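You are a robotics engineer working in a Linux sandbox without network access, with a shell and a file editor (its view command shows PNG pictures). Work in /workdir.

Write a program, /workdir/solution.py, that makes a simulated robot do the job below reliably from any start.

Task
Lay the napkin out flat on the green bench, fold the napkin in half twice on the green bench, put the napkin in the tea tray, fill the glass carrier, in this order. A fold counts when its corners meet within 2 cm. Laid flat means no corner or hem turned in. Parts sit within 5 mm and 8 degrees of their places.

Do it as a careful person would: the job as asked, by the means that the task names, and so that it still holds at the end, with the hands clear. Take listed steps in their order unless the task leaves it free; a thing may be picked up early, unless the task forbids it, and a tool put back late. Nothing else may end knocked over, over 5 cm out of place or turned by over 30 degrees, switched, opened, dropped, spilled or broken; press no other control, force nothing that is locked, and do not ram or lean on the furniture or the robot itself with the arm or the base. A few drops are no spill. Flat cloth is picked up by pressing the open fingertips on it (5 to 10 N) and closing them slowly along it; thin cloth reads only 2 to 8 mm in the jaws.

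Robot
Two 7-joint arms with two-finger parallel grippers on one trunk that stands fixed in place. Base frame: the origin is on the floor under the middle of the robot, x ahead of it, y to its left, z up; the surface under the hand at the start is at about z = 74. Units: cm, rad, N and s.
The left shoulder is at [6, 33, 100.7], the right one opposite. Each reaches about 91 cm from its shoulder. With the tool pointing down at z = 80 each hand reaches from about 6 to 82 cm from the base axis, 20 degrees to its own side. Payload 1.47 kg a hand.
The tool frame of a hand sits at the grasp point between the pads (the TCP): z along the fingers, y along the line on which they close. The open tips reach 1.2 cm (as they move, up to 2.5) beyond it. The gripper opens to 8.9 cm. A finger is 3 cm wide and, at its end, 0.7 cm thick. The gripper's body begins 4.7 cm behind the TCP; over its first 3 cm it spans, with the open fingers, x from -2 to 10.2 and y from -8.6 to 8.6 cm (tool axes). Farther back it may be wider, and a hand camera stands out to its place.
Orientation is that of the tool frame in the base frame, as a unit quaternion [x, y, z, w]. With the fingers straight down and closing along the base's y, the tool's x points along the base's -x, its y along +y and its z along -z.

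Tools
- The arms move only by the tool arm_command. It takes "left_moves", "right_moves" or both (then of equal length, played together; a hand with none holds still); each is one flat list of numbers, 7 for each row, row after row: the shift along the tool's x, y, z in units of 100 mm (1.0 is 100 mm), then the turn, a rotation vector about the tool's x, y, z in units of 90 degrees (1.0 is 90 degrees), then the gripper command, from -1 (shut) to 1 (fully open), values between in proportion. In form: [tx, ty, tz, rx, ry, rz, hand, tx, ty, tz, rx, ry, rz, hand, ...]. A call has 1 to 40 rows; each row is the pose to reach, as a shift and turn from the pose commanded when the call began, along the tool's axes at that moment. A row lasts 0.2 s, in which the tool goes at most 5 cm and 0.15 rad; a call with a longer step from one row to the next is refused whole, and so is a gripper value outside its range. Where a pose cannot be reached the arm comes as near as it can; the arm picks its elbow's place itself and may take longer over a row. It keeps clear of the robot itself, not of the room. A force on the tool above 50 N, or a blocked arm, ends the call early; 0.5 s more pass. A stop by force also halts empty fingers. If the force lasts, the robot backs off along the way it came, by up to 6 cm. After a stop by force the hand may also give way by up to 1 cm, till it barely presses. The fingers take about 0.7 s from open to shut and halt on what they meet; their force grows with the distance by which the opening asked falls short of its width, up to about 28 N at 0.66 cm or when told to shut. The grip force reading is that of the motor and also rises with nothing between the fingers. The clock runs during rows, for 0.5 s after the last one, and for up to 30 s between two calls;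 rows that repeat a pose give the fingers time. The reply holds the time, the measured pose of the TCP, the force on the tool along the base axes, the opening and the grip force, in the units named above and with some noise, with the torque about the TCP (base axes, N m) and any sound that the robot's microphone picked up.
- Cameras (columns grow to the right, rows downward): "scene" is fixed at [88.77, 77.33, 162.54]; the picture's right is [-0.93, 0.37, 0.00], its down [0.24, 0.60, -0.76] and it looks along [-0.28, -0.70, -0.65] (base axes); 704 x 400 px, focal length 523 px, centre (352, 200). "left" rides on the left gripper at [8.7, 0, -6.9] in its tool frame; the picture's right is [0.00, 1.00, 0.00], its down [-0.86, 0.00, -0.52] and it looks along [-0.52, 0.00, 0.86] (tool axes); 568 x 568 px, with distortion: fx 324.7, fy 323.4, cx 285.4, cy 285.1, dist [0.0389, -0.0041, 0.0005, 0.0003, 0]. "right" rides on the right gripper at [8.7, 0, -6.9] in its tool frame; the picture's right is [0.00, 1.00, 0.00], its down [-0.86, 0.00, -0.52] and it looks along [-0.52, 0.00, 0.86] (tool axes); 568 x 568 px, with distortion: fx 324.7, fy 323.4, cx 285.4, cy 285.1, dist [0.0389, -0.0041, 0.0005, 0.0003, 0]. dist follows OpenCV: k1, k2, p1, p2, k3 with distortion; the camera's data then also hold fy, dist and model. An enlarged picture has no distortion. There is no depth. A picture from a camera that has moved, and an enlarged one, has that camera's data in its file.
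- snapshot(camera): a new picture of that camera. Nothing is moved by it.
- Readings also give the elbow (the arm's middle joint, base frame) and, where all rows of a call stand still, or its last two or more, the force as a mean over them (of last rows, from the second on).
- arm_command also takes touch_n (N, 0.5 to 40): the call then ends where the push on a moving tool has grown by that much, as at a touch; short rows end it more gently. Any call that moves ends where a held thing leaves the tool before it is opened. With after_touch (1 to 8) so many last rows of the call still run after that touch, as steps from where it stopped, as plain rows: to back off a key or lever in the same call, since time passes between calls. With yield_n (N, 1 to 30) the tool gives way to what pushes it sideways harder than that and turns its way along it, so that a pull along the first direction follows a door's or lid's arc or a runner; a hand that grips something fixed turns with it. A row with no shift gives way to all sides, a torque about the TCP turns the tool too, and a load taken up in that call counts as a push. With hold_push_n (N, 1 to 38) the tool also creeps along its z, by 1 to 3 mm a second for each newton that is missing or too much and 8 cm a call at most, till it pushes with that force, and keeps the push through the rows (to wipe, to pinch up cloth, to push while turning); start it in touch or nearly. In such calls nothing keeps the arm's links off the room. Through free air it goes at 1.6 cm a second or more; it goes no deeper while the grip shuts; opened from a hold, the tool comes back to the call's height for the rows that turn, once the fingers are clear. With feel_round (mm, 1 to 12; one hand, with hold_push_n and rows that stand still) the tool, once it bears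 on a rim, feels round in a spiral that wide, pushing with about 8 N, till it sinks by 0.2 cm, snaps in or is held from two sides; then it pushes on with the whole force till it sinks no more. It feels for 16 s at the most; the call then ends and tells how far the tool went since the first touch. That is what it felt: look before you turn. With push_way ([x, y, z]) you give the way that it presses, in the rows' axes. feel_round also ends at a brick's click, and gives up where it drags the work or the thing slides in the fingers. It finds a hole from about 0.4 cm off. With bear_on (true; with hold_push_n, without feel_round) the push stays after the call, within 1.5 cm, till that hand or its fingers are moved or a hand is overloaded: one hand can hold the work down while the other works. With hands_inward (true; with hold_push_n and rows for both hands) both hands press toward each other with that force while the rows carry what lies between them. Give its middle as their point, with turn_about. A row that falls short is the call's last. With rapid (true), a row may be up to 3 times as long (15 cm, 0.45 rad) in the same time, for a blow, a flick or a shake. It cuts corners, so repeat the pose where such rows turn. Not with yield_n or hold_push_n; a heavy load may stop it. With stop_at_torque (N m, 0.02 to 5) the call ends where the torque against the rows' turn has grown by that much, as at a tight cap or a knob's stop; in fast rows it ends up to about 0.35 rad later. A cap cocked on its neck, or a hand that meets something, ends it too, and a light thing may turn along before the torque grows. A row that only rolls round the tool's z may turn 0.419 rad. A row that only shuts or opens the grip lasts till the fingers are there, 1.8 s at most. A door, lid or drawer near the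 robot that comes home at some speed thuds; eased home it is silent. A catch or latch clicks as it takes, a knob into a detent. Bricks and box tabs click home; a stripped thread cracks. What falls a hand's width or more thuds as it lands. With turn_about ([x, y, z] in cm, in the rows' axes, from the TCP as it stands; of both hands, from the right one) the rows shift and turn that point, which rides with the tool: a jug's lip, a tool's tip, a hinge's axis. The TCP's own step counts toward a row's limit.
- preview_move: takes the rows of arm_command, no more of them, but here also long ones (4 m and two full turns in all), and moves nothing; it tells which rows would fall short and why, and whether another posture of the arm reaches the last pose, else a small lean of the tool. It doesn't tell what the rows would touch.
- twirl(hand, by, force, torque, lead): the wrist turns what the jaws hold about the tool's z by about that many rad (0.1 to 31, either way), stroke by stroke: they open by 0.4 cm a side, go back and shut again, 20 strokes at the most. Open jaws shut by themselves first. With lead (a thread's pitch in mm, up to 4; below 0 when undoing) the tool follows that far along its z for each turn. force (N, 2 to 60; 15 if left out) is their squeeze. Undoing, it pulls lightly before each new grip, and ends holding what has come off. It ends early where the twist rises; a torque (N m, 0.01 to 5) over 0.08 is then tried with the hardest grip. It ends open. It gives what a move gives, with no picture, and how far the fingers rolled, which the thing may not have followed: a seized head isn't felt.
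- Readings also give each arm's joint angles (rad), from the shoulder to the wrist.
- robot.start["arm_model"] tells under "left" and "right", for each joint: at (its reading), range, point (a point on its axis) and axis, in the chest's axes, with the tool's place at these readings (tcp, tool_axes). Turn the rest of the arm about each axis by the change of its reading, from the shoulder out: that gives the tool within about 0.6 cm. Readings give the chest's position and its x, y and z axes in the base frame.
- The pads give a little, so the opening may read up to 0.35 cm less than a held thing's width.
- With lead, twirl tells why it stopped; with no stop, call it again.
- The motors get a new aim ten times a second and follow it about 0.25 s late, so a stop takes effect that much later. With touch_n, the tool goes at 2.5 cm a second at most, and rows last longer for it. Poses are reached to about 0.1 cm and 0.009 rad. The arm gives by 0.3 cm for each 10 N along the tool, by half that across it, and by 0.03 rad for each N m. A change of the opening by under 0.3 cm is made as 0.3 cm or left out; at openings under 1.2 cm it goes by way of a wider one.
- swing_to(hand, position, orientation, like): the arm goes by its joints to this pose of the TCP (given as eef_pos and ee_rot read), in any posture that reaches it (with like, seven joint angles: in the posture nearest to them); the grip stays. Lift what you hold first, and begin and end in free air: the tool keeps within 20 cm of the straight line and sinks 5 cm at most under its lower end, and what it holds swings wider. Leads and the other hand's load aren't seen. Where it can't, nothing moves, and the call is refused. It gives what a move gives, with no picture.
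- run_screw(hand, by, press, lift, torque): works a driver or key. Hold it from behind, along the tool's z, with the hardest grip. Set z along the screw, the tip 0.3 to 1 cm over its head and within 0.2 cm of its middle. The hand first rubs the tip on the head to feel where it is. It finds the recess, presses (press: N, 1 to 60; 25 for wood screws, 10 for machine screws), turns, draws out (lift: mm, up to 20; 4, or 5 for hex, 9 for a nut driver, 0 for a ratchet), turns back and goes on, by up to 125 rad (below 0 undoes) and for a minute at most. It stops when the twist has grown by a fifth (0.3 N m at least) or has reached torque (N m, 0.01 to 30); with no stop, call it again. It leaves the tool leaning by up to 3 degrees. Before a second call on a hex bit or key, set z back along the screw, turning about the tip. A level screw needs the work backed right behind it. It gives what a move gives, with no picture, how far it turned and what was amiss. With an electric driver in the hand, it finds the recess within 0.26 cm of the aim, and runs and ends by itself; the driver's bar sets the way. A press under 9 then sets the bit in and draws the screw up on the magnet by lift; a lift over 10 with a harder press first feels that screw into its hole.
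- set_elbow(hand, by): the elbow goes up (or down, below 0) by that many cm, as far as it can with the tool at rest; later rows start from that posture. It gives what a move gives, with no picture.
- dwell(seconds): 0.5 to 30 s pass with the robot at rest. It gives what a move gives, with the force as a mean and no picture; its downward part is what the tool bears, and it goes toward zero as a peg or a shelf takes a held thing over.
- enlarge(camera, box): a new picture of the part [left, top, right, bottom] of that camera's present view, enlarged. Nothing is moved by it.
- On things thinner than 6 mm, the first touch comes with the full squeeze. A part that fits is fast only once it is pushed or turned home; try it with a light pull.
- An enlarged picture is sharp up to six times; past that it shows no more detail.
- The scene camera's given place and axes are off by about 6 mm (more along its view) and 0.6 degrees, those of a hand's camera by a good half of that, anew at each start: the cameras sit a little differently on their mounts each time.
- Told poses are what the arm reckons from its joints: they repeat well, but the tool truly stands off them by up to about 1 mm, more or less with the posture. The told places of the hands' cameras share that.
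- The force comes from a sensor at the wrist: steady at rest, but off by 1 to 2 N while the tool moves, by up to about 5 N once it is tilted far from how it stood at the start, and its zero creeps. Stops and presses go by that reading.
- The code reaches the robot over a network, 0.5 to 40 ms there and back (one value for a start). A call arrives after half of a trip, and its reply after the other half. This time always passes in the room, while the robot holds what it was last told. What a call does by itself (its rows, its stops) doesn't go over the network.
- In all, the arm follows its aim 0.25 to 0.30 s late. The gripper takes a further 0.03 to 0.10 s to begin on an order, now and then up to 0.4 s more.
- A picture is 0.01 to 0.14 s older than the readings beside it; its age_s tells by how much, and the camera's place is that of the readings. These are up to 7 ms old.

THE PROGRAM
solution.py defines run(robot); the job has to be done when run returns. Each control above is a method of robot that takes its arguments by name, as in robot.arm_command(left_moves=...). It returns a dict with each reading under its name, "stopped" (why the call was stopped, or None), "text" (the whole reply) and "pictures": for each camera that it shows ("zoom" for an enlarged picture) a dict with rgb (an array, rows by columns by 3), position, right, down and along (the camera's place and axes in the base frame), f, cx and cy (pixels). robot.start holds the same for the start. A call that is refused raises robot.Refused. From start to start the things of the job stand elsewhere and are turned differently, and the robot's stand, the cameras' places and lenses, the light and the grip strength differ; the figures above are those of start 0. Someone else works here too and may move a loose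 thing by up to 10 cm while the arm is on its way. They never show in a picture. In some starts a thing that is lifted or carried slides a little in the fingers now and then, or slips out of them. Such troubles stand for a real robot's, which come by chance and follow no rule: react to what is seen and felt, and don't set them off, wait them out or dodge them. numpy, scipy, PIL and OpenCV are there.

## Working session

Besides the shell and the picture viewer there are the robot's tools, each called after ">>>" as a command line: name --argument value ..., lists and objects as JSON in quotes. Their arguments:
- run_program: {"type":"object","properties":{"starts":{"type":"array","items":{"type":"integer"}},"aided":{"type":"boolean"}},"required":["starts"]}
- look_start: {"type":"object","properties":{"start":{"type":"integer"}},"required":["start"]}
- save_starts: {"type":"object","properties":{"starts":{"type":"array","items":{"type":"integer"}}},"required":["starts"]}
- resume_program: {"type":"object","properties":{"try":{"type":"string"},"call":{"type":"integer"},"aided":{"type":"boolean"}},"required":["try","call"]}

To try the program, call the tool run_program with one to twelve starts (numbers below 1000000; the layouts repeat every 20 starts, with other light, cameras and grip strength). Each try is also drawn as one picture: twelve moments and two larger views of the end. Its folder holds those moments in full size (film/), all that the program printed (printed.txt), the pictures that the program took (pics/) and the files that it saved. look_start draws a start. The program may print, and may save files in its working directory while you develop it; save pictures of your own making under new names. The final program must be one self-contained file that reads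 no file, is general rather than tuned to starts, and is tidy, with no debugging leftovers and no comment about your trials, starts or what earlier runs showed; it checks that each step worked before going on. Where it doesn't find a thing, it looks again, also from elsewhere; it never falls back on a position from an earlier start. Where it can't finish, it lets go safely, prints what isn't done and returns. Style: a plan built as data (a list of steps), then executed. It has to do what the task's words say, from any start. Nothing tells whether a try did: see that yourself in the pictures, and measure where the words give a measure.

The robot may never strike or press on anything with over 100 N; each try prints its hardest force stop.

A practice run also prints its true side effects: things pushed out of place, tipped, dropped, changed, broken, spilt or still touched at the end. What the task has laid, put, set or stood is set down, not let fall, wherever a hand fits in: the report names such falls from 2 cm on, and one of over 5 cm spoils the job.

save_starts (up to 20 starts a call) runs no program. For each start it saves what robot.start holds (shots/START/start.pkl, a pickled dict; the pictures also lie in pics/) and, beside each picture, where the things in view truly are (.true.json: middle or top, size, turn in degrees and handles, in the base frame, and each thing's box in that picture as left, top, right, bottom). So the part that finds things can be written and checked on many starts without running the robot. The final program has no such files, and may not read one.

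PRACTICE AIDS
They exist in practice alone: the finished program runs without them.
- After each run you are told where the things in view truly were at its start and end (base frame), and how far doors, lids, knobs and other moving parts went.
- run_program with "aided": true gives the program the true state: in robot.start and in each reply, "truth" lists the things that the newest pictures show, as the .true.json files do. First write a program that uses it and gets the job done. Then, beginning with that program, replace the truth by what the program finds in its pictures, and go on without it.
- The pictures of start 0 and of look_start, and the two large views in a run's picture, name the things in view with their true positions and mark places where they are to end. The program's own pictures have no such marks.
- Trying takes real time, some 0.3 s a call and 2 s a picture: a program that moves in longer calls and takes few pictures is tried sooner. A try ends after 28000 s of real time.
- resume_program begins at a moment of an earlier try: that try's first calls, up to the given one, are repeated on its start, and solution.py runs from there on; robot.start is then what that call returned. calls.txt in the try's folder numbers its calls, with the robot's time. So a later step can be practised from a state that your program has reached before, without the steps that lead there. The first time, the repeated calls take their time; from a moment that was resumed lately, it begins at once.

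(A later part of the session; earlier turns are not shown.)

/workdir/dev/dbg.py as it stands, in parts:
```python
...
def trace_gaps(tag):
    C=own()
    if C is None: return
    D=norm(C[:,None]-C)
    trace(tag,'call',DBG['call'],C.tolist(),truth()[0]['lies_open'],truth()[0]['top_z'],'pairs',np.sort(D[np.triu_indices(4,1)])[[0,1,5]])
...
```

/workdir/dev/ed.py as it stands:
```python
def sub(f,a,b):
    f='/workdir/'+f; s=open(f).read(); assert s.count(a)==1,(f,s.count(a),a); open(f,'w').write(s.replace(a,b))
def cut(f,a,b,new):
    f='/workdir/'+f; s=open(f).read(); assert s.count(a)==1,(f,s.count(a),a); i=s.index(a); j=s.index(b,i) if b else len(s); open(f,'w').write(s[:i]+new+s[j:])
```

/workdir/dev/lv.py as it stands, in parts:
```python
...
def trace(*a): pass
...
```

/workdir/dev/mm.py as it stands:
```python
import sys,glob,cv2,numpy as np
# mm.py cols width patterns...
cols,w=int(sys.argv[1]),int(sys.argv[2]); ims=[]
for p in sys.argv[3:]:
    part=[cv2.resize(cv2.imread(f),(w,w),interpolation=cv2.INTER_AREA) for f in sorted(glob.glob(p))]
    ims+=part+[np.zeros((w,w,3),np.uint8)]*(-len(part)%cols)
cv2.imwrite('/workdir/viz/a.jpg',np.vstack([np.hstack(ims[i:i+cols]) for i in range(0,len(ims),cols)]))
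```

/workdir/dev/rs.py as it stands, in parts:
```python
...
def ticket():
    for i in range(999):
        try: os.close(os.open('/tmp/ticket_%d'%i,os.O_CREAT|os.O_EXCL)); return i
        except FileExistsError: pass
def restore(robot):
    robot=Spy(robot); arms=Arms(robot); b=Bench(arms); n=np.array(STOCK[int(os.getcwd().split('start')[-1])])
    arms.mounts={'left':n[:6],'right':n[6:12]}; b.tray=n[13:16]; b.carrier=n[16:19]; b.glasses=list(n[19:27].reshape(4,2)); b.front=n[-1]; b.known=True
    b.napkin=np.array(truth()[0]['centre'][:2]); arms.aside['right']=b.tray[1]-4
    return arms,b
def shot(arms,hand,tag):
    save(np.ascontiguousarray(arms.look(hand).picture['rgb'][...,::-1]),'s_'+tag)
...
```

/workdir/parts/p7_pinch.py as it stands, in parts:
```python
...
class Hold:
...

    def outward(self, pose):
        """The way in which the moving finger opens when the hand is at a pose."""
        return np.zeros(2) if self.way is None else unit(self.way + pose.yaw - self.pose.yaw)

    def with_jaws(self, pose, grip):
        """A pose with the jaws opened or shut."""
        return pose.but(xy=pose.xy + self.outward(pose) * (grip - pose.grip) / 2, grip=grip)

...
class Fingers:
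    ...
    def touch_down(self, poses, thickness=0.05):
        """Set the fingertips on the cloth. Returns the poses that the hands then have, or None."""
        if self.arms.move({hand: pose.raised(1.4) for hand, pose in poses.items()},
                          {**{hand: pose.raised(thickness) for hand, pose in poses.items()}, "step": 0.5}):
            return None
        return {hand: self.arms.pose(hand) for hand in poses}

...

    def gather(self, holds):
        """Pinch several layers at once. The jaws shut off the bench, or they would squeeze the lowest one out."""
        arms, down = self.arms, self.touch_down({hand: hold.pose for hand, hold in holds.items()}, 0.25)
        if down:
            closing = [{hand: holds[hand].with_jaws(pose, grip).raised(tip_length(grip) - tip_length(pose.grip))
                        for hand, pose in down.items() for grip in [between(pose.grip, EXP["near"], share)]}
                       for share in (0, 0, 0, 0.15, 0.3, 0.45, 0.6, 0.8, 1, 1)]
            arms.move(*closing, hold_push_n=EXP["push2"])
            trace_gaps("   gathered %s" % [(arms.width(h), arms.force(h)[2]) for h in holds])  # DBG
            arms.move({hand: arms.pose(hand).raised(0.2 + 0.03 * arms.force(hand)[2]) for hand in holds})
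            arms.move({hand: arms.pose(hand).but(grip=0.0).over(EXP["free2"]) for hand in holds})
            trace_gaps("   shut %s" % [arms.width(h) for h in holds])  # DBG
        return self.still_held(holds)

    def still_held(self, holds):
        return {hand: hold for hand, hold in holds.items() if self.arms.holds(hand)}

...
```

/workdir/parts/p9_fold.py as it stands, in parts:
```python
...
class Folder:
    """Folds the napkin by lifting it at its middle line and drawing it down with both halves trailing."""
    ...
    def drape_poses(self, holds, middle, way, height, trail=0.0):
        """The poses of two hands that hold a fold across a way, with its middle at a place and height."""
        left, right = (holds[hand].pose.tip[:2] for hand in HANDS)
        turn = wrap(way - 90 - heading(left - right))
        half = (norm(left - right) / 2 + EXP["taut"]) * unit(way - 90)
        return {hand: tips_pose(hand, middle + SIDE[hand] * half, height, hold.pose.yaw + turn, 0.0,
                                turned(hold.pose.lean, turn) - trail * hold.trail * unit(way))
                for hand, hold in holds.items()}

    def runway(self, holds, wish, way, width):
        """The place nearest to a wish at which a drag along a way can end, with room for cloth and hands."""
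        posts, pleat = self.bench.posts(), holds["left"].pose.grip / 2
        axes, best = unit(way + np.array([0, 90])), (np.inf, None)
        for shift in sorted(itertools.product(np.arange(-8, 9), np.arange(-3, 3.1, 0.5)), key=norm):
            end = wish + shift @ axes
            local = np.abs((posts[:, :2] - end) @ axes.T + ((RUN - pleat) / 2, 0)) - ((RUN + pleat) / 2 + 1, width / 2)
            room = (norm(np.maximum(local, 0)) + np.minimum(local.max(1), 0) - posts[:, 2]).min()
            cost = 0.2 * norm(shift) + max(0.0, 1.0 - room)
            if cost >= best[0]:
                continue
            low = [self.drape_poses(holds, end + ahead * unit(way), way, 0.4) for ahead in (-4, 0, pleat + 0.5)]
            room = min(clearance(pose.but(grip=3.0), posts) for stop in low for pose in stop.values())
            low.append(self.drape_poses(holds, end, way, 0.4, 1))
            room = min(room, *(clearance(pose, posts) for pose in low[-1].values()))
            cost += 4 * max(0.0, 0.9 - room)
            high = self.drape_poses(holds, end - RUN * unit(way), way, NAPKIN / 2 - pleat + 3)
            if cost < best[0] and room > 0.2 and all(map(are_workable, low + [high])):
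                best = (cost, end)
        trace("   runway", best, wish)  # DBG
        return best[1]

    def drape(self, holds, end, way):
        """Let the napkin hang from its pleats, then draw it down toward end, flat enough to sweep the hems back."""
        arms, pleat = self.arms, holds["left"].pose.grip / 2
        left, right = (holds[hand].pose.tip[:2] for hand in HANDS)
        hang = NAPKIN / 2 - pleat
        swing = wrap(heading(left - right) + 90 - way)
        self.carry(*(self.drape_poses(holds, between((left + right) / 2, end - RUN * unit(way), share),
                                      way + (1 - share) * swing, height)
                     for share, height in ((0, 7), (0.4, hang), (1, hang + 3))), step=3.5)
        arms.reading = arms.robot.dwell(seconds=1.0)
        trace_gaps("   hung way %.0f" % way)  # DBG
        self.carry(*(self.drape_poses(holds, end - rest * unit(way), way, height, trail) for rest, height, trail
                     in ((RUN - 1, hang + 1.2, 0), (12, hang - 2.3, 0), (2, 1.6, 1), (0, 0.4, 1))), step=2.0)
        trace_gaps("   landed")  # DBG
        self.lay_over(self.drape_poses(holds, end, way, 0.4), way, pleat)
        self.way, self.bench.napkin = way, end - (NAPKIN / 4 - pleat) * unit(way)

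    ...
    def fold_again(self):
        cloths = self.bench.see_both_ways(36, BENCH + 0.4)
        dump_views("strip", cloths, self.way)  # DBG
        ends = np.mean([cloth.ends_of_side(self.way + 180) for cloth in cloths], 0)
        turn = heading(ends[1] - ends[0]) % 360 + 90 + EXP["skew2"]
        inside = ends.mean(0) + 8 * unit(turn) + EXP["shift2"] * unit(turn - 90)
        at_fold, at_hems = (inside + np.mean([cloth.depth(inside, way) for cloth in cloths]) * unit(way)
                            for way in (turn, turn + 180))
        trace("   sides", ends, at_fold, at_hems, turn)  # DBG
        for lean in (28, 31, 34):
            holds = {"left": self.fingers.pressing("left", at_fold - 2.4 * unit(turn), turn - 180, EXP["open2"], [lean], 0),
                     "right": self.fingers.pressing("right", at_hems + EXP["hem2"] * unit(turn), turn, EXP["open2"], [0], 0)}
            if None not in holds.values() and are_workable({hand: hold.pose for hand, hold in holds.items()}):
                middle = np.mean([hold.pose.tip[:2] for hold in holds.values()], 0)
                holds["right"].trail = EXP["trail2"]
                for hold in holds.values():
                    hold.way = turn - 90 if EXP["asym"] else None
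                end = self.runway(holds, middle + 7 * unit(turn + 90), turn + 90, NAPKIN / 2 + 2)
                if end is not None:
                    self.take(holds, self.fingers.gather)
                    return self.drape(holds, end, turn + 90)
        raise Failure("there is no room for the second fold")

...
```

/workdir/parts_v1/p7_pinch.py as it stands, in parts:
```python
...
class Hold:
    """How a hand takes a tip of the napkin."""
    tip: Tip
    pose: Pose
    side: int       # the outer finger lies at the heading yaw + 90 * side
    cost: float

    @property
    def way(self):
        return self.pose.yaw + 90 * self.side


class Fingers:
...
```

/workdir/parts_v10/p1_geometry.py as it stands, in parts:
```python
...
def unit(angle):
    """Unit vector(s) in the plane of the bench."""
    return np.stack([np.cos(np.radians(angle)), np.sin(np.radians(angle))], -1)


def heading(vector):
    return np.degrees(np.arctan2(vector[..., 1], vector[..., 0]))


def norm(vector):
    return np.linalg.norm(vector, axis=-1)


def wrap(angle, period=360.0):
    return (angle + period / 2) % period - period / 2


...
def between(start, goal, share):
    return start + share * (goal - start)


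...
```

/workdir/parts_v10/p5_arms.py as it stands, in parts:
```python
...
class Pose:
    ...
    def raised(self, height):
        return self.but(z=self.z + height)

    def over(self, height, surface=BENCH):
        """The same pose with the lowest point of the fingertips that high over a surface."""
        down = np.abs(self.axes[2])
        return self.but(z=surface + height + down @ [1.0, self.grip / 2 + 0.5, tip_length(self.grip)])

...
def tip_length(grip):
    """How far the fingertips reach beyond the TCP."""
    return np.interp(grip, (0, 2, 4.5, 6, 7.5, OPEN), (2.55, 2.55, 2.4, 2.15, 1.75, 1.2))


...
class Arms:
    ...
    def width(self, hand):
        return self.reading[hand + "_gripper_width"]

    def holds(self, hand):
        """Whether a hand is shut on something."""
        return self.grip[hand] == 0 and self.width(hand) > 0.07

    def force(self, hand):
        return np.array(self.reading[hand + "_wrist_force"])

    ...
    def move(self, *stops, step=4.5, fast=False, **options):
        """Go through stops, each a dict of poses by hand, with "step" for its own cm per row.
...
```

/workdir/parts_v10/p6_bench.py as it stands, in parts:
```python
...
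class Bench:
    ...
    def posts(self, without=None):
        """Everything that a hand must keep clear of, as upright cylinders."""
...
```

```bash
cd /workdir; cat > /tmp/e.py <<'EOF'
exec(open('/workdir/dev/ed.py').read())
f='parts/p7_pinch.py'
cut(f,'''    def gather(self, holds):''','''    def still_held''','''    def rake(self, holds, grip):
        """Press the open fingertips on the cloth and close them so far that it stands up between them."""
        arms, down = self.arms, self.touch_down({hand: hold.pose for hand, hold in holds.items()}, 0.25)
        if down:
            grips = [between(OPEN, grip, share) for share in (0, 0, 0, 0.15, 0.3, 0.45, 0.6, 0.8, 1, 1)]
            arms.move(*({hand: holds[hand].with_jaws(pose, grip).raised(tip_length(grip) - tip_length(OPEN))
                         for hand, pose in down.items()} for grip in grips), hold_push_n=EXP["push2"])
            trace_gaps("   gathered %s" % [(arms.width(h), arms.force(h)[2]) for h in holds])  # DBG
            arms.move({hand: arms.pose(hand).raised(0.5 + 0.03 * arms.force(hand)[2]) for hand in holds})
        return down

    def gather(self, holds):
        """Pinch several layers at once. The jaws shut off the bench, or they would squeeze the lowest one out."""
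        arms = self.arms
        if (not EXP["extra"] or self.rake(holds, OPEN - EXP["extra"])) and self.rake(holds, EXP["near"]):
            arms.move({hand: arms.pose(hand).but(grip=0.0).over(EXP["free2"]) for hand in holds})
            trace_gaps("   shut %s" % [arms.width(h) for h in holds])  # DBG
        return self.still_held(holds)

''')
f='parts/p9_fold.py'
sub(f,'''        posts, pleat = self.bench.posts(), holds["left"].pose.grip / 2
''','''        posts, pleat = self.bench.posts(), holds["left"].pleat
''')
sub(f,'''        arms, pleat = self.arms, holds["left"].pose.grip / 2
''','''        arms, pleat = self.arms, holds["left"].pleat
''')
sub('parts/p7_pinch.py','''    def outward(self, pose):''','''    @property
    def pleat(self):
        return (self.pose.grip + EXP["extra"] * (self.pose.grip > 6)) / 2

    def outward(self, pose):''')
sub(f,'''trace("   sides", ends, at_fold''','''trace("   sides", ends.tolist(), at_fold''')
EOF
python3 /tmp/e.py
cat > dev/r10.py <<'EOF'
EXP=dict(tries=9,until=1e9,shift1=0.0,shift2=0.0,skew2=0,hem2=1.2,push2=9,aside3=1.5,skew=0.6,taut=-0.05,trail2=45,asym=0,free2=0.3,near=1.8,open2=8.9,extra=4.0)
def run(robot):
    global trace_gaps
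    arms,b=restore(robot); F=Folder(arms,b); F.way=180; plain=trace_gaps
    EXP.update([{},{}][ticket()]); trace('VARIANT',EXP)
    def spy(tag):
        plain(tag); t=tag.split()[0]
        if t in('gathered','shut','hung','landed'): shot(arms,'right',t)
    trace_gaps('fold1'); trace_gaps=spy; F.fold_again(); trace_gaps('fold2'); shot(arms,'right','end')
EOF
python3 dev/build.py dev dev/rs.py dev/r10.py; rm -f /tmp/ticket_*
```

```text
2021 lines
```

>>> resume_program --try "053_start97" --call 90 --aided true

```text
start 97: the program ran to its end; ended at 188 s after 27 calls; force stops 0; side effects: none; picture: runs/062_start97/film.png
truly, at the start (base frame, cm): napkin middle [47.0, -15.0, 76.1], its own corners [[48.4, -13.5, 74.1], [37.5, -20.2, 74.6], [41.4, -12.5, 75.2], [48.2, -17.6, 78.9]], 17% lying open; green bench top [64.8, -14.8, 74.0], turned -90.0 degrees; tea tray top [47.5, -45.7, 74.4], turned -113.0 degrees; glass carrier middle [53.5, 11.9, 80.7], turned -92.0 degrees; chai glass middle [32.0, 8.5, 78.0], turned -93.0 degrees; chai glass middle [31.6, 19.5, 78.0], turned -90.0 degrees; chai glass middle [40.4, 7.6, 78.0], turned -89.0 degrees; chai glass middle [41.7, 19.9, 78.0], turned -86.0 degrees; tea tray middle [47.5, -45.7, 75.1], turned -113.0 degrees
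truly, at the end (base frame, cm): napkin middle [40.5, -18.3, 74.6], its own corners [[46.6, -8.3, 74.1], [46.7, -9.9, 74.1], [48.0, -10.0, 74.4], [47.6, -9.7, 74.4]], 25% lying open; green bench top [64.8, -14.8, 74.0], turned -90.0 degrees; tea tray top [47.5, -45.7, 74.4], turned -113.0 degrees; glass carrier middle [53.5, 11.9, 80.7], turned -92.0 degrees; chai glass middle [32.0, 8.5, 78.0], turned -93.0 degrees; chai glass middle [31.6, 19.5, 78.0], turned -90.0 degrees; chai glass middle [40.4, 7.6, 78.0], turned -89.0 degrees; chai glass middle [41.7, 19.9, 78.0], turned -86.0 degrees; tea tray middle [47.5, -45.7, 75.1], turned -113.0 degrees
```

```bash
cd /workdir; cat runs/062*/log.txt | grep -v -E "VARIANT|runway|fold1" | cut -c1-200;  python3 dev/h9.py '062*' | grep -v VARIANT | sed 's/np.int64(\([0-9]\))/\1/g'; python3 dev/mm.py 3 568 'runs/062*/d*_s_*.jpg'
```

```text
154 sides [[50.03, -30.34], [50.35, 3.65]] [33.7 -13.19] [50.81 -13.35] 179.46
163 gathered [(4.74, 9.2), (4.88, 8.6)] call 10 [[50.8, -28.0, 74.1], [50.8, -27.4, 74.2], [49.6, 1.8, 74.2], [49.2, 1.9, 74.1]] 0.44 77.0 pairs [0.42 0.61 29.94]
164 !! stopped in row 1 (right hand): the held thing left the tool; the commanded pose is now the [35.91 -13.46 77.64 -0.47 28.12 -0.81 4.9] [49.91 -13.19 77.21 179.66 0.46 0.46 4.9]
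169 gathered [(1.85, 10.6), (1.7, 7.9)] call 14 [[51.3, -24.6, 74.1], [51.1, -24.0, 74.2], [50.7, -1.1, 74.2], [50.4, -1.1, 74.1]] 0.35 78.3 pairs [0.32 0.64 23.52]
171 shut [0.41, 0.33] call 17 [[50.6, -25.1, 74.1], [50.4, -24.3, 74.2], [50.3, -2.2, 74.3], [49.9, -2.0, 74.2]] 0.34 79.1 pairs [0.46 0.83 23.11]
173 hung way 269 call 20 [[47.3, 3.8, 74.7], [47.8, 1.7, 76.2], [49.6, 3.8, 75.9], [49.1, 3.8, 75.6]] 0.08 92.0 pairs [0.58 2.01 2.78]
179 landed call 22 [[46.8, -8.3, 74.1], [46.9, -10.0, 74.0], [49.9, -9.0, 74.2], [49.2, -8.9, 74.2]] 0.22 78.6 pairs [0.71 1.71 3.18]
188 fold2 call 26 [[46.6, -8.3, 74.1], [46.7, -9.9, 74.1], [48.0, -10.0, 74.4], [47.6, -9.7, 74.4]] 0.25 76.9 pairs [0.5 0.97 2.22]
062_start97  [1, 0, 3, 2] strip out [ 0.5 -0.0] x [ 0.1  0.1 -0.3  0.1] | hung [-0.6  0.9  0.0 -0.3] x [-0.6 -1.2  0.6  1.1] | end [-0.4  1.2 -0.2 -0.5] x [-0.5 -0.6  0.4  0.8] 2.22]  [0.41, 0.33] 
```

View /workdir/viz/a.jpg

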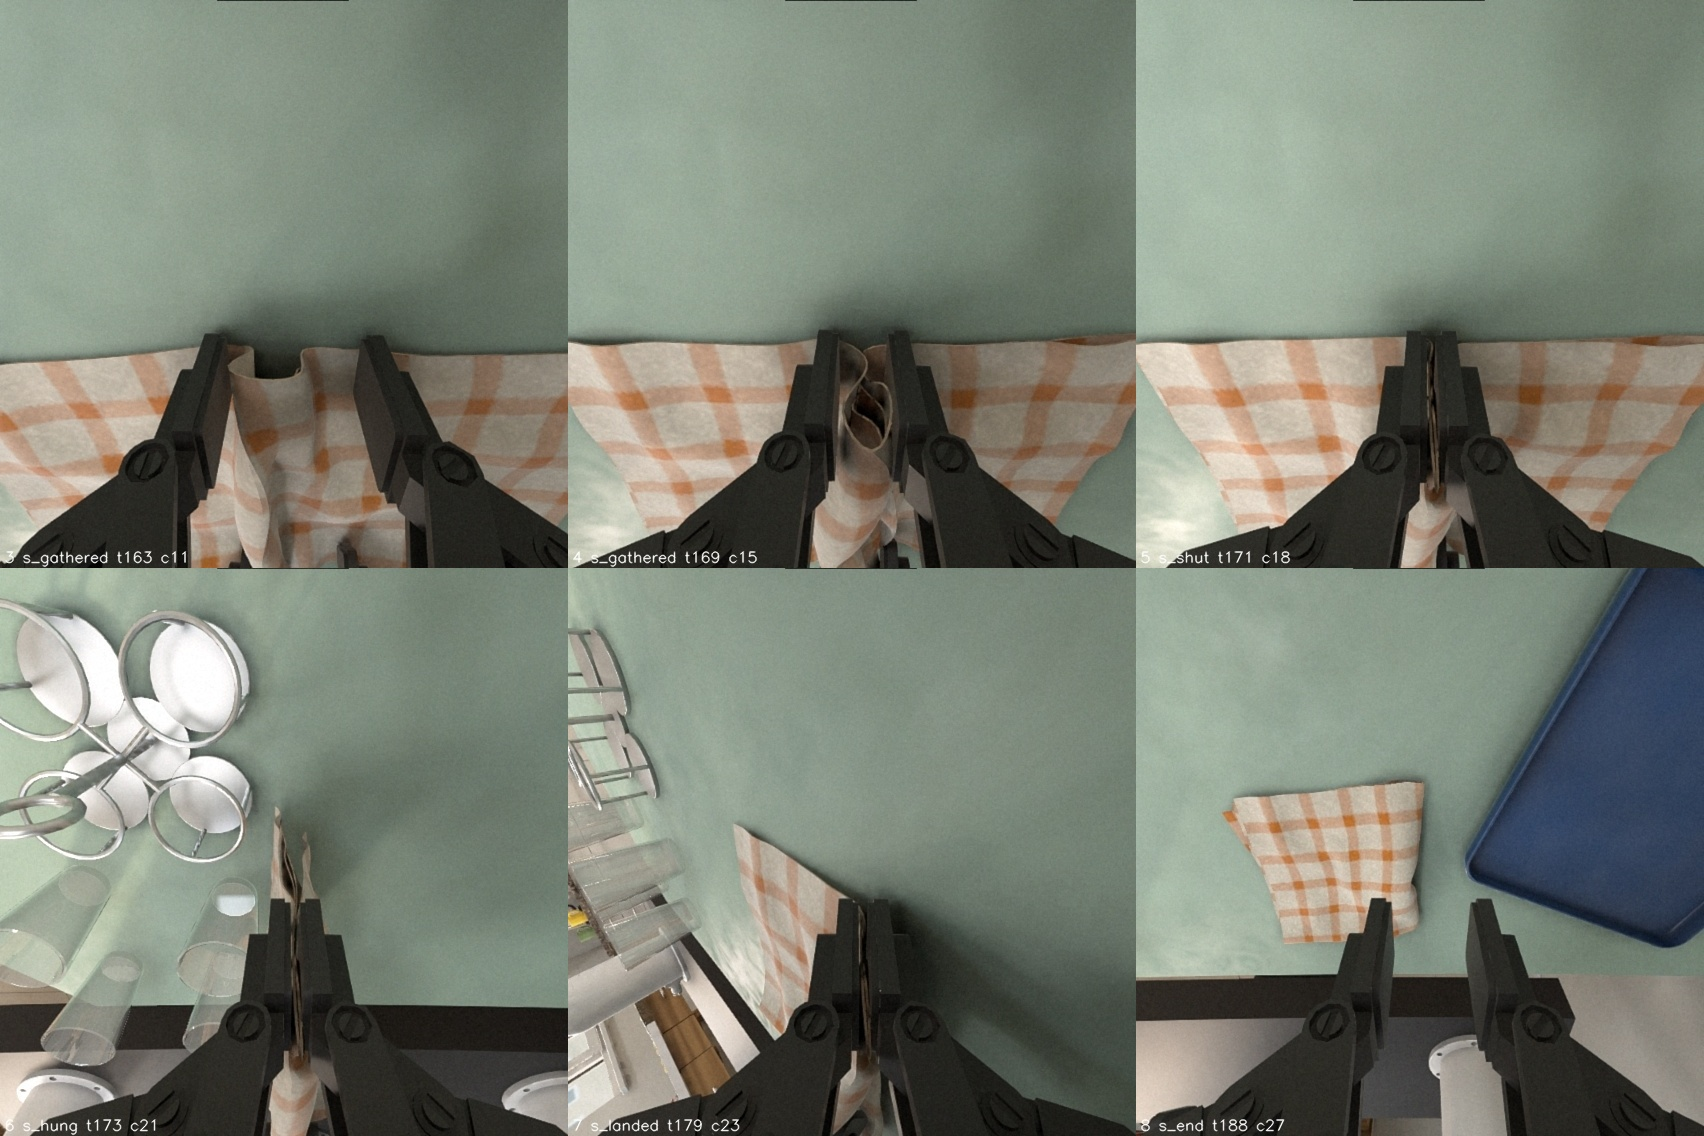

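```bash
cd /workdir; cat > /tmp/e.py <<'EOF'
exec(open('/workdir/dev/ed.py').read())
f='parts/p9_fold.py'
sub(f,'''        turn = wrap(way - 90 - heading(left - right))
        half = (norm(left - right) / 2 + EXP["taut"]) * unit(way - 90)
''','''        turn = wrap(way - 90 - heading(left - right), 180)
        half = (norm(left - right) / 2 + EXP["taut"]) * unit(heading(left - right) + turn)
''')
sub(f,'''swing = wrap(heading(left - right) + 90 - way)''','''swing = wrap(heading(left - right) + 90 - way, 180)''')
sub(f,'''EXP["shift2"] * unit(turn - 90)''','''EXP["shift2"] * unit(turn - 90 * EXP["dir2"])''')
sub(f,'''                end = self.runway(holds, middle + 7 * unit(turn + 90), turn + 90, NAPKIN / 2 + 2)''','''                way = turn + 90 * EXP["dir2"]
                end = self.runway(holds, middle + 7 * unit(way), way, NAPKIN / 2 + 2)''')
sub(f,'''return self.drape(holds, end, turn + 90)''','''return self.drape(holds, end, way)''')
EOF
python3 /tmp/e.py
cat > dev/r10.py <<'EOF'
EXP=dict(tries=9,until=1e9,shift1=0.0,shift2=0.2,skew2=0,hem2=1.2,push2=9,aside3=1.5,skew=0.6,taut=-0.05,trail2=0,asym=0,free2=0.3,near=1.8,open2=8.9,extra=0.0,dir2=-1)
def run(robot):
    arms,b=restore(robot); F=Folder(arms,b); F.way=180
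    EXP.update([{},{'dir2':1},{'open2':6.8}][ticket()]); trace('VARIANT',EXP)
    arms.withdraw=lambda:None
    trace_gaps('fold1'); F.fold_again(); trace_gaps('fold2')
EOF
sed -i 's/grips = \[between(OPEN, grip, share)/grips = [between(EXP["open2"], grip, share)/; s/tip_length(grip) - tip_length(OPEN))/tip_length(grip) - tip_length(EXP["open2"]))/' parts/p7_pinch.py
python3 dev/build.py dev dev/rs.py dev/r10.py; rm -f /tmp/ticket_*
```

```text
2019 lines
```

>>> resume_program --try "053_start97" --call 90 --aided true

```text
start 97: the program crashed; ended at 154 s after 6 calls; force stops 0; side effects: none; picture: runs/063_start97/film.png
truly, at the start (base frame, cm): napkin middle [47.0, -15.0, 76.1], its own corners [[48.4, -13.5, 74.1], [37.5, -20.2, 74.6], [41.4, -12.5, 75.2], [48.2, -17.6, 78.9]], 17% lying open; green bench top [64.8, -14.8, 74.0], turned -90.0 degrees; tea tray top [47.5, -45.7, 74.4], turned -113.0 degrees; glass carrier middle [53.5, 11.9, 80.7], turned -92.0 degrees; chai glass middle [32.0, 8.5, 78.0], turned -93.0 degrees; chai glass middle [31.6, 19.5, 78.0], turned -90.0 degrees; chai glass middle [40.4, 7.6, 78.0], turned -89.0 degrees; chai glass middle [41.7, 19.9, 78.0], turned -86.0 degrees; tea tray middle [47.5, -45.7, 75.1], turned -113.0 degrees
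truly, at the end (base frame, cm): napkin middle [42.0, -13.0, 74.2], its own corners [[49.9, -30.5, 74.1], [49.9, -30.0, 74.2], [50.2, 3.5, 74.2], [49.8, 3.5, 74.1]], 50% lying open; green bench top [64.8, -14.8, 74.0], turned -90.0 degrees; tea tray top [47.5, -45.7, 74.4], turned -113.0 degrees; glass carrier middle [53.5, 11.9, 80.7], turned -92.0 degrees; chai glass middle [32.0, 8.5, 78.0], turned -93.0 degrees; chai glass middle [31.6, 19.5, 78.0], turned -90.0 degrees; chai glass middle [40.4, 7.6, 78.0], turned -89.0 degrees; chai glass middle [41.7, 19.9, 78.0], turned -86.0 degrees; tea tray middle [47.5, -45.7, 75.1], turned -113.0 degrees
Traceback (most recent call last):
  File "solution.py", line 2018, in run
    trace_gaps('fold1'); F.fold_again(); trace_gaps('fold2')
                         ~~~~~~~~~~~~^^
  File "solution.py", line 1647, in fold_again
    raise Failure("there is no room for the second fold")
<run_path>.Failure: there is no room for the second fold
```

>>> resume_program --try "053_start95" --call 146 --aided true

```text
start 95: the program ran to its end; ended at 306 s after 15 calls; force stops 0; side effects: none; picture: runs/064_start95/film.png
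truly, at the start (base frame, cm): napkin middle [47.0, -15.0, 76.1], its own corners [[48.4, -13.5, 74.1], [37.5, -20.2, 74.6], [41.4, -12.5, 75.2], [48.2, -17.6, 78.9]], 17% lying open; green bench top [64.8, -14.8, 74.0], turned -90.0 degrees; tea tray top [45.1, -46.8, 74.4], turned -100.0 degrees; glass carrier middle [55.8, 14.2, 80.7], turned -119.0 degrees; chai glass middle [31.6, 7.4, 78.0], turned -93.0 degrees; chai glass middle [30.9, 20.2, 78.0], turned -88.0 degrees; chai glass middle [41.6, 9.6, 78.0], turned -94.0 degrees; chai glass middle [40.4, 18.2, 78.0], turned -89.0 degrees; tea tray middle [45.1, -46.8, 75.1], turned -100.0 degrees
truly, at the end (base frame, cm): napkin middle [44.8, -15.4, 74.4], its own corners [[52.4, -5.5, 74.5], [52.7, -8.8, 74.3], [53.2, -9.0, 74.1], [52.5, -7.3, 74.8]], 27% lying open; green bench top [64.8, -14.8, 74.0], turned -90.0 degrees; tea tray top [44.6, -47.0, 74.4], turned -98.0 degrees; glass carrier middle [55.8, 14.2, 80.7], turned -119.0 degrees; chai glass middle [31.6, 7.4, 78.0], turned -93.0 degrees; chai glass middle [30.9, 20.2, 78.0], turned -88.0 degrees; chai glass middle [41.6, 9.6, 78.0], turned -94.0 degrees; chai glass middle [40.4, 18.2, 78.0], turned -89.0 degrees; tea tray middle [44.6, -47.0, 75.1], turned -98.0 degrees
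```

>>> resume_program --try "053_start97" --call 90 --aided true

```text
start 97: the program crashed; ended at 154 s after 6 calls; force stops 0; side effects: none; picture: runs/065_start97/film.png
truly, at the start (base frame, cm): napkin middle [47.0, -15.0, 76.1], its own corners [[48.4, -13.5, 74.1], [37.5, -20.2, 74.6], [41.4, -12.5, 75.2], [48.2, -17.6, 78.9]], 17% lying open; green bench top [64.8, -14.8, 74.0], turned -90.0 degrees; tea tray top [47.5, -45.7, 74.4], turned -113.0 degrees; glass carrier middle [53.5, 11.9, 80.7], turned -92.0 degrees; chai glass middle [32.0, 8.5, 78.0], turned -93.0 degrees; chai glass middle [31.6, 19.5, 78.0], turned -90.0 degrees; chai glass middle [40.4, 7.6, 78.0], turned -89.0 degrees; chai glass middle [41.7, 19.9, 78.0], turned -86.0 degrees; tea tray middle [47.5, -45.7, 75.1], turned -113.0 degrees
truly, at the end (base frame, cm): napkin middle [42.0, -13.0, 74.2], its own corners [[49.9, -30.5, 74.1], [49.9, -30.0, 74.2], [50.2, 3.5, 74.2], [49.8, 3.5, 74.1]], 50% lying open; green bench top [64.8, -14.8, 74.0], turned -90.0 degrees; tea tray top [47.5, -45.7, 74.4], turned -113.0 degrees; glass carrier middle [53.5, 11.9, 80.7], turned -92.0 degrees; chai glass middle [32.0, 8.5, 78.0], turned -93.0 degrees; chai glass middle [31.6, 19.5, 78.0], turned -90.0 degrees; chai glass middle [40.4, 7.6, 78.0], turned -89.0 degrees; chai glass middle [41.7, 19.9, 78.0], turned -86.0 degrees; tea tray middle [47.5, -45.7, 75.1], turned -113.0 degrees
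Traceback (most recent call last):
  File "solution.py", line 2018, in run
    trace_gaps('fold1'); F.fold_again(); trace_gaps('fold2')
                         ~~~~~~~~~~~~^^
  File "solution.py", line 1647, in fold_again
    raise Failure("there is no room for the second fold")
<run_path>.Failure: there is no room for the second fold
```

```bash
cd /workdir; cat runs/06[345]*/log.txt | grep -v -E "VARIANT|sides|fold1" | cut -c1-200;  python3 dev/h9.py '06[345]*' | grep -v VARIANT | sed 's/np.int64(\([0-9]\))/\1/g'
```

```text
154 runway (inf, None) [42.93 -6.4]
281 runway (0.0, [46.15, -20.01]) [46.15 -20.01]
289 gathered [(1.56, 10.5), (1.65, 8.0)] call 8 [[53.2, 0.8, 74.5], [52.8, -25.9, 74.6], [53.0, -26.1, 75.0], [53.0, -0.1, 74.6]] 0.39 78.0 pairs [0.49 0.93 26.91]
292 shut [0.29, 0.33] call 10 [[52.3, 1.0, 74.5], [52.3, -25.4, 74.6], [52.4, -25.5, 75.0], [52.4, -0.4, 74.6]] 0.38 78.4 pairs [0.42 1.41 26.5]
294 hung way 270 call 12 [[52.0, 4.3, 74.8], [51.4, 1.6, 76.9], [51.9, 0.9, 76.8], [51.8, 4.4, 76.5]] 0.08 93.2 pairs [0.87 1.71 3.95]
300 landed call 13 [[52.4, -6.0, 74.6], [52.6, -9.3, 74.2], [53.0, -9.6, 74.1], [52.4, -7.5, 74.7]] 0.21 78.8 pairs [0.51 1.5 3.68]
306 fold2 call 15 [[52.4, -5.5, 74.5], [52.7, -8.8, 74.3], [53.2, -9.0, 74.1], [52.5, -7.3, 74.8]] 0.27 76.4 pairs [0.57 1.59 3.61]
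154 runway (inf, None) [42.92 -6.42]
154 runway (inf, None) [42.92 -6.42]
064_start95  [2, 1, 0, 3] strip out [-0.3  0.8] x [-0.1 -0.2  0.3  0.1] | hung [-0.5 -0.7  1.5 -0.2] x [ 0.1 -0.4  0.2  0.0] | end [-1.3 -1.2  2.2  0.4] x [ 0.5 -0.0 -0.3 -0.2] 3.61]  [0.29, 0.33] 
```

```bash
cd /workdir && ls && wc -l parts/*.py && cat parts/p1_geometry.py parts/p2_view.py
```

```text
dev
parts
parts_v1
parts_v10
parts_v3
parts_v4
parts_v5
parts_v6
parts_v7
parts_v8
parts_v9
pics
runs
shots
solution.py
start0
viz
    89 parts/p1_geometry.py
    90 parts/p2_view.py
   193 parts/p3_cloth.py
   160 parts/p4_things.py
   325 parts/p5_arms.py
   182 parts/p6_bench.py
   179 parts/p7_pinch.py
   299 parts/p8_napkin.py
   179 parts/p9_fold.py
   171 parts/pa_glasses.py
    61 parts/pb_plan.py
  1928 total
"""Lay a napkin flat, fold it twice, put it in the tea tray and fill the glass carrier.

Lengths are in cm and angles in degrees, all in the robot's base frame.
"""
import itertools
import math
from dataclasses import dataclass, replace
from functools import cached_property

import cv2
import numpy as np
from scipy import ndimage, optimize
from scipy.interpolate import RBFInterpolator
from scipy.spatial import cKDTree
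from scipy.spatial.transform import Rotation

# ---------------------------------------------------------------- sizes
BENCH = 74.0                        # height of the bench top
NAPKIN = 33.5                       # side of the napkin
CHECK, STRIPE = 3.35, 0.92          # period of its checks, width of a stripe
TRAY_HALF, TRAY_BASE, TRAY_ROUND = 12.4, 12.0, 1.8      # half widths, corner radius
TRAY_RIM, TRAY_FLOOR = BENCH + 2.2, BENCH + 0.4
GLASS_RADIUS, GLASS_RIM = 2.7, BENCH + 8.0
RING_RADIUS, RING_OFFSET, RING_HEIGHT = 2.76, 5.2, BENCH + 4.55
WIRE, FLOOR_RADIUS, HANDLE_TOP = 0.16, 3.0, BENCH + 13.3

SHOULDER = {"left": np.array([6.0, 33.0, 100.7]), "right": np.array([6.0, -33.0, 100.7])}
HANDS = tuple(SHOULDER)
SIDE = {"left": 1, "right": -1}
CLEAR = BENCH + 20.0                # a hand travels over everything at this height
OPEN = 8.9                          # widest opening of the jaws
CAMERA = np.array([8.7, 0.0, -6.9])  # place of a hand's camera in its tool frame


class Failure(Exception):
    """A step could not be done."""


class Moved(Failure):
    """Something is no longer where it was last seen."""


# ---------------------------------------------------------------- geometry
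def unit(angle):
    """Unit vector(s) in the plane of the bench."""
    return np.stack([np.cos(np.radians(angle)), np.sin(np.radians(angle))], -1)


def heading(vector):
    return np.degrees(np.arctan2(vector[..., 1], vector[..., 0]))


def norm(vector):
    return np.linalg.norm(vector, axis=-1)


def wrap(angle, period=360.0):
    return (angle + period / 2) % period - period / 2


def turned(vector, angle):
    return norm(vector) * unit(heading(vector) + angle)


def between(start, goal, share):
    return start + share * (goal - start)


def at_height(xy, z):
    xy = np.asarray(xy, float)
    return np.concatenate([xy, np.broadcast_to(z, xy.shape[:-1])[..., None]], -1)


def crossing(point_a, way_a, point_b, way_b):
    """Where two lines in the plane meet."""
    return point_a + way_a * np.linalg.solve(np.array([way_a, -way_b]).T, point_b - point_a)[0]


def square(centre, turn, half):
    """Corners of a square: near left, near right, far right, far left at turn 0."""
    return centre + half * math.sqrt(2) * unit(turn + np.array([135.0, 225.0, 315.0, 45.0]))


def square_distance(xy, centre, turn, half):
    """Signed distance of points from a square's outline, below 0 inside."""
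    local = np.abs((xy - centre) @ unit(turn + np.array([0.0, 90.0])).T) - half
    return norm(np.maximum(local, 0)) + np.minimum(local.max(-1), 0)


# ---------------------------------------------------------------- pictures
class View:
    """A picture and its camera; mount is the camera's error (shift in cm, turn in degrees)."""

    def __init__(self, picture, mount=np.zeros(6)):
        self.picture = picture
        told = np.array([picture["right"], picture["down"], picture["along"]], float)
        self.place = np.array(picture["position"], float) + mount[:3] @ told
        self.axes = Rotation.from_rotvec(mount[3:], degrees=True).as_matrix() @ told

    def pixels(self, points):
        """Where points of the room show in the picture (column, row)."""
        picture = self.picture
        local = (points - self.place) @ self.axes.T
        depth = np.maximum(local[..., 2], 0.1)
        x, y = local[..., 0] / depth, local[..., 1] / depth
        if picture.get("dist") is not None:
            k1, k2, p1, p2, k3 = picture["dist"]
            r2 = np.minimum(x * x + y * y, 3.0)
            gain = 1 + r2 * (k1 + r2 * (k2 + r2 * k3))
            x, y = (x * gain + 2 * p1 * x * y + p2 * (r2 + 2 * x * x),
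                    y * gain + p1 * (r2 + 2 * y * y) + 2 * p2 * x * y)
        return np.stack([x * picture["f"] + picture["cx"],
                         y * picture.get("fy", picture["f"]) + picture["cy"]], -1)


class Map:
    """A view redrawn as seen from straight above, true to scale at one height."""

    def __init__(self, view, centre, half, z=BENCH, cell=0.1):
        self.view, self.z, self.cell = view, z, cell
        self.origin = np.asarray(centre, float) - half
        steps = np.arange(0, 2 * half, cell)
        self.grid = self.origin + np.stack(np.meshgrid(steps, steps), -1)
        pixels = view.pixels(at_height(self.grid, z)).astype(np.float32)
        rgb = view.picture["rgb"].astype(np.float32)
        self.seen = ((pixels > 1) & (pixels < np.array(rgb.shape[1::-1]) - 2)).all(-1)
        rgb = cv2.remap(cv2.GaussianBlur(rgb, (0, 0), 0.6), pixels[..., 0], pixels[..., 1],
                        cv2.INTER_LINEAR, borderMode=cv2.BORDER_REPLICATE)
        self.rgb = rgb  # DBG
        logs = np.log(rgb + 4)
        red, blue = logs[..., 0] - logs[..., 1], logs[..., 2] - logs[..., 1]
        green = self.seen & (0.65 * red + 0.35 * blue < -0.04) & (blue < 0.12) & (rgb[..., 1] > 50)
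        if green.mean() < 0.01:
            green = np.ones_like(green)
        # Colours are taken relative to the bench, which cancels the light and the colour cast.
        self.red, self.blue = red - np.median(red[green]), blue - np.median(blue[green])
        self.pale = 0.65 * self.red + 0.35 * self.blue      # the same in sun and in shade
        self.light = logs[..., 1] - np.median(logs[..., 1][green])

    def sample(self, image, xy):
        index = np.moveaxis((np.asarray(xy) - self.origin) / self.cell, -1, 0)[::-1]
        return ndimage.map_coordinates(image, index, np.float32, order=1, mode="nearest")

    def lifted(self, xy, z):
        """Where points at height z show in this map, and by what factor they are enlarged."""
        eye = self.view.place
        scale = (eye[2] - self.z) / (eye[2] - z)
        return eye[:2] + (xy - eye[:2]) * scale, scale

    def blur(self, image, size):
        return cv2.GaussianBlur(image.astype(np.float32), (0, 0), size / self.cell)

    def distance(self, mask):
        """Distance of every cell from the mask."""
        return cv2.distanceTransform((~mask).astype(np.uint8), cv2.DIST_L2, 5) * self.cell

    def outline(self, mask):
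        """The outer edge of a mask, anticlockwise, with a point every millimetre."""
        contours, _ = cv2.findContours(mask.astype(np.uint8), cv2.RETR_EXTERNAL,
                                       cv2.CHAIN_APPROX_NONE)
        contour = max(contours, key=cv2.contourArea)
        if cv2.contourArea(contour, oriented=True) < 0:
            contour = contour[::-1]
        points = ndimage.gaussian_filter1d(contour[:, 0] * self.cell, 1.2, axis=0, mode="wrap")
        points = np.vstack([points, points[:1]]) + self.origin
        length = np.r_[0, np.cumsum(norm(np.diff(points, axis=0)))]
        even = np.arange(0, length[-1], 0.1)
        return np.stack([np.interp(even, length, column) for column in points.T], -1)


def largest_patch(mask, weight):
    """The connected part of the mask that holds the most weight, with its holes filled."""
    labels, count = ndimage.label(mask)
    if count == 0:
        return mask
    sums = ndimage.sum(weight, labels, np.arange(1, count + 1))
    return ndimage.binary_fill_holes(labels == 1 + np.argmax(sums))
```

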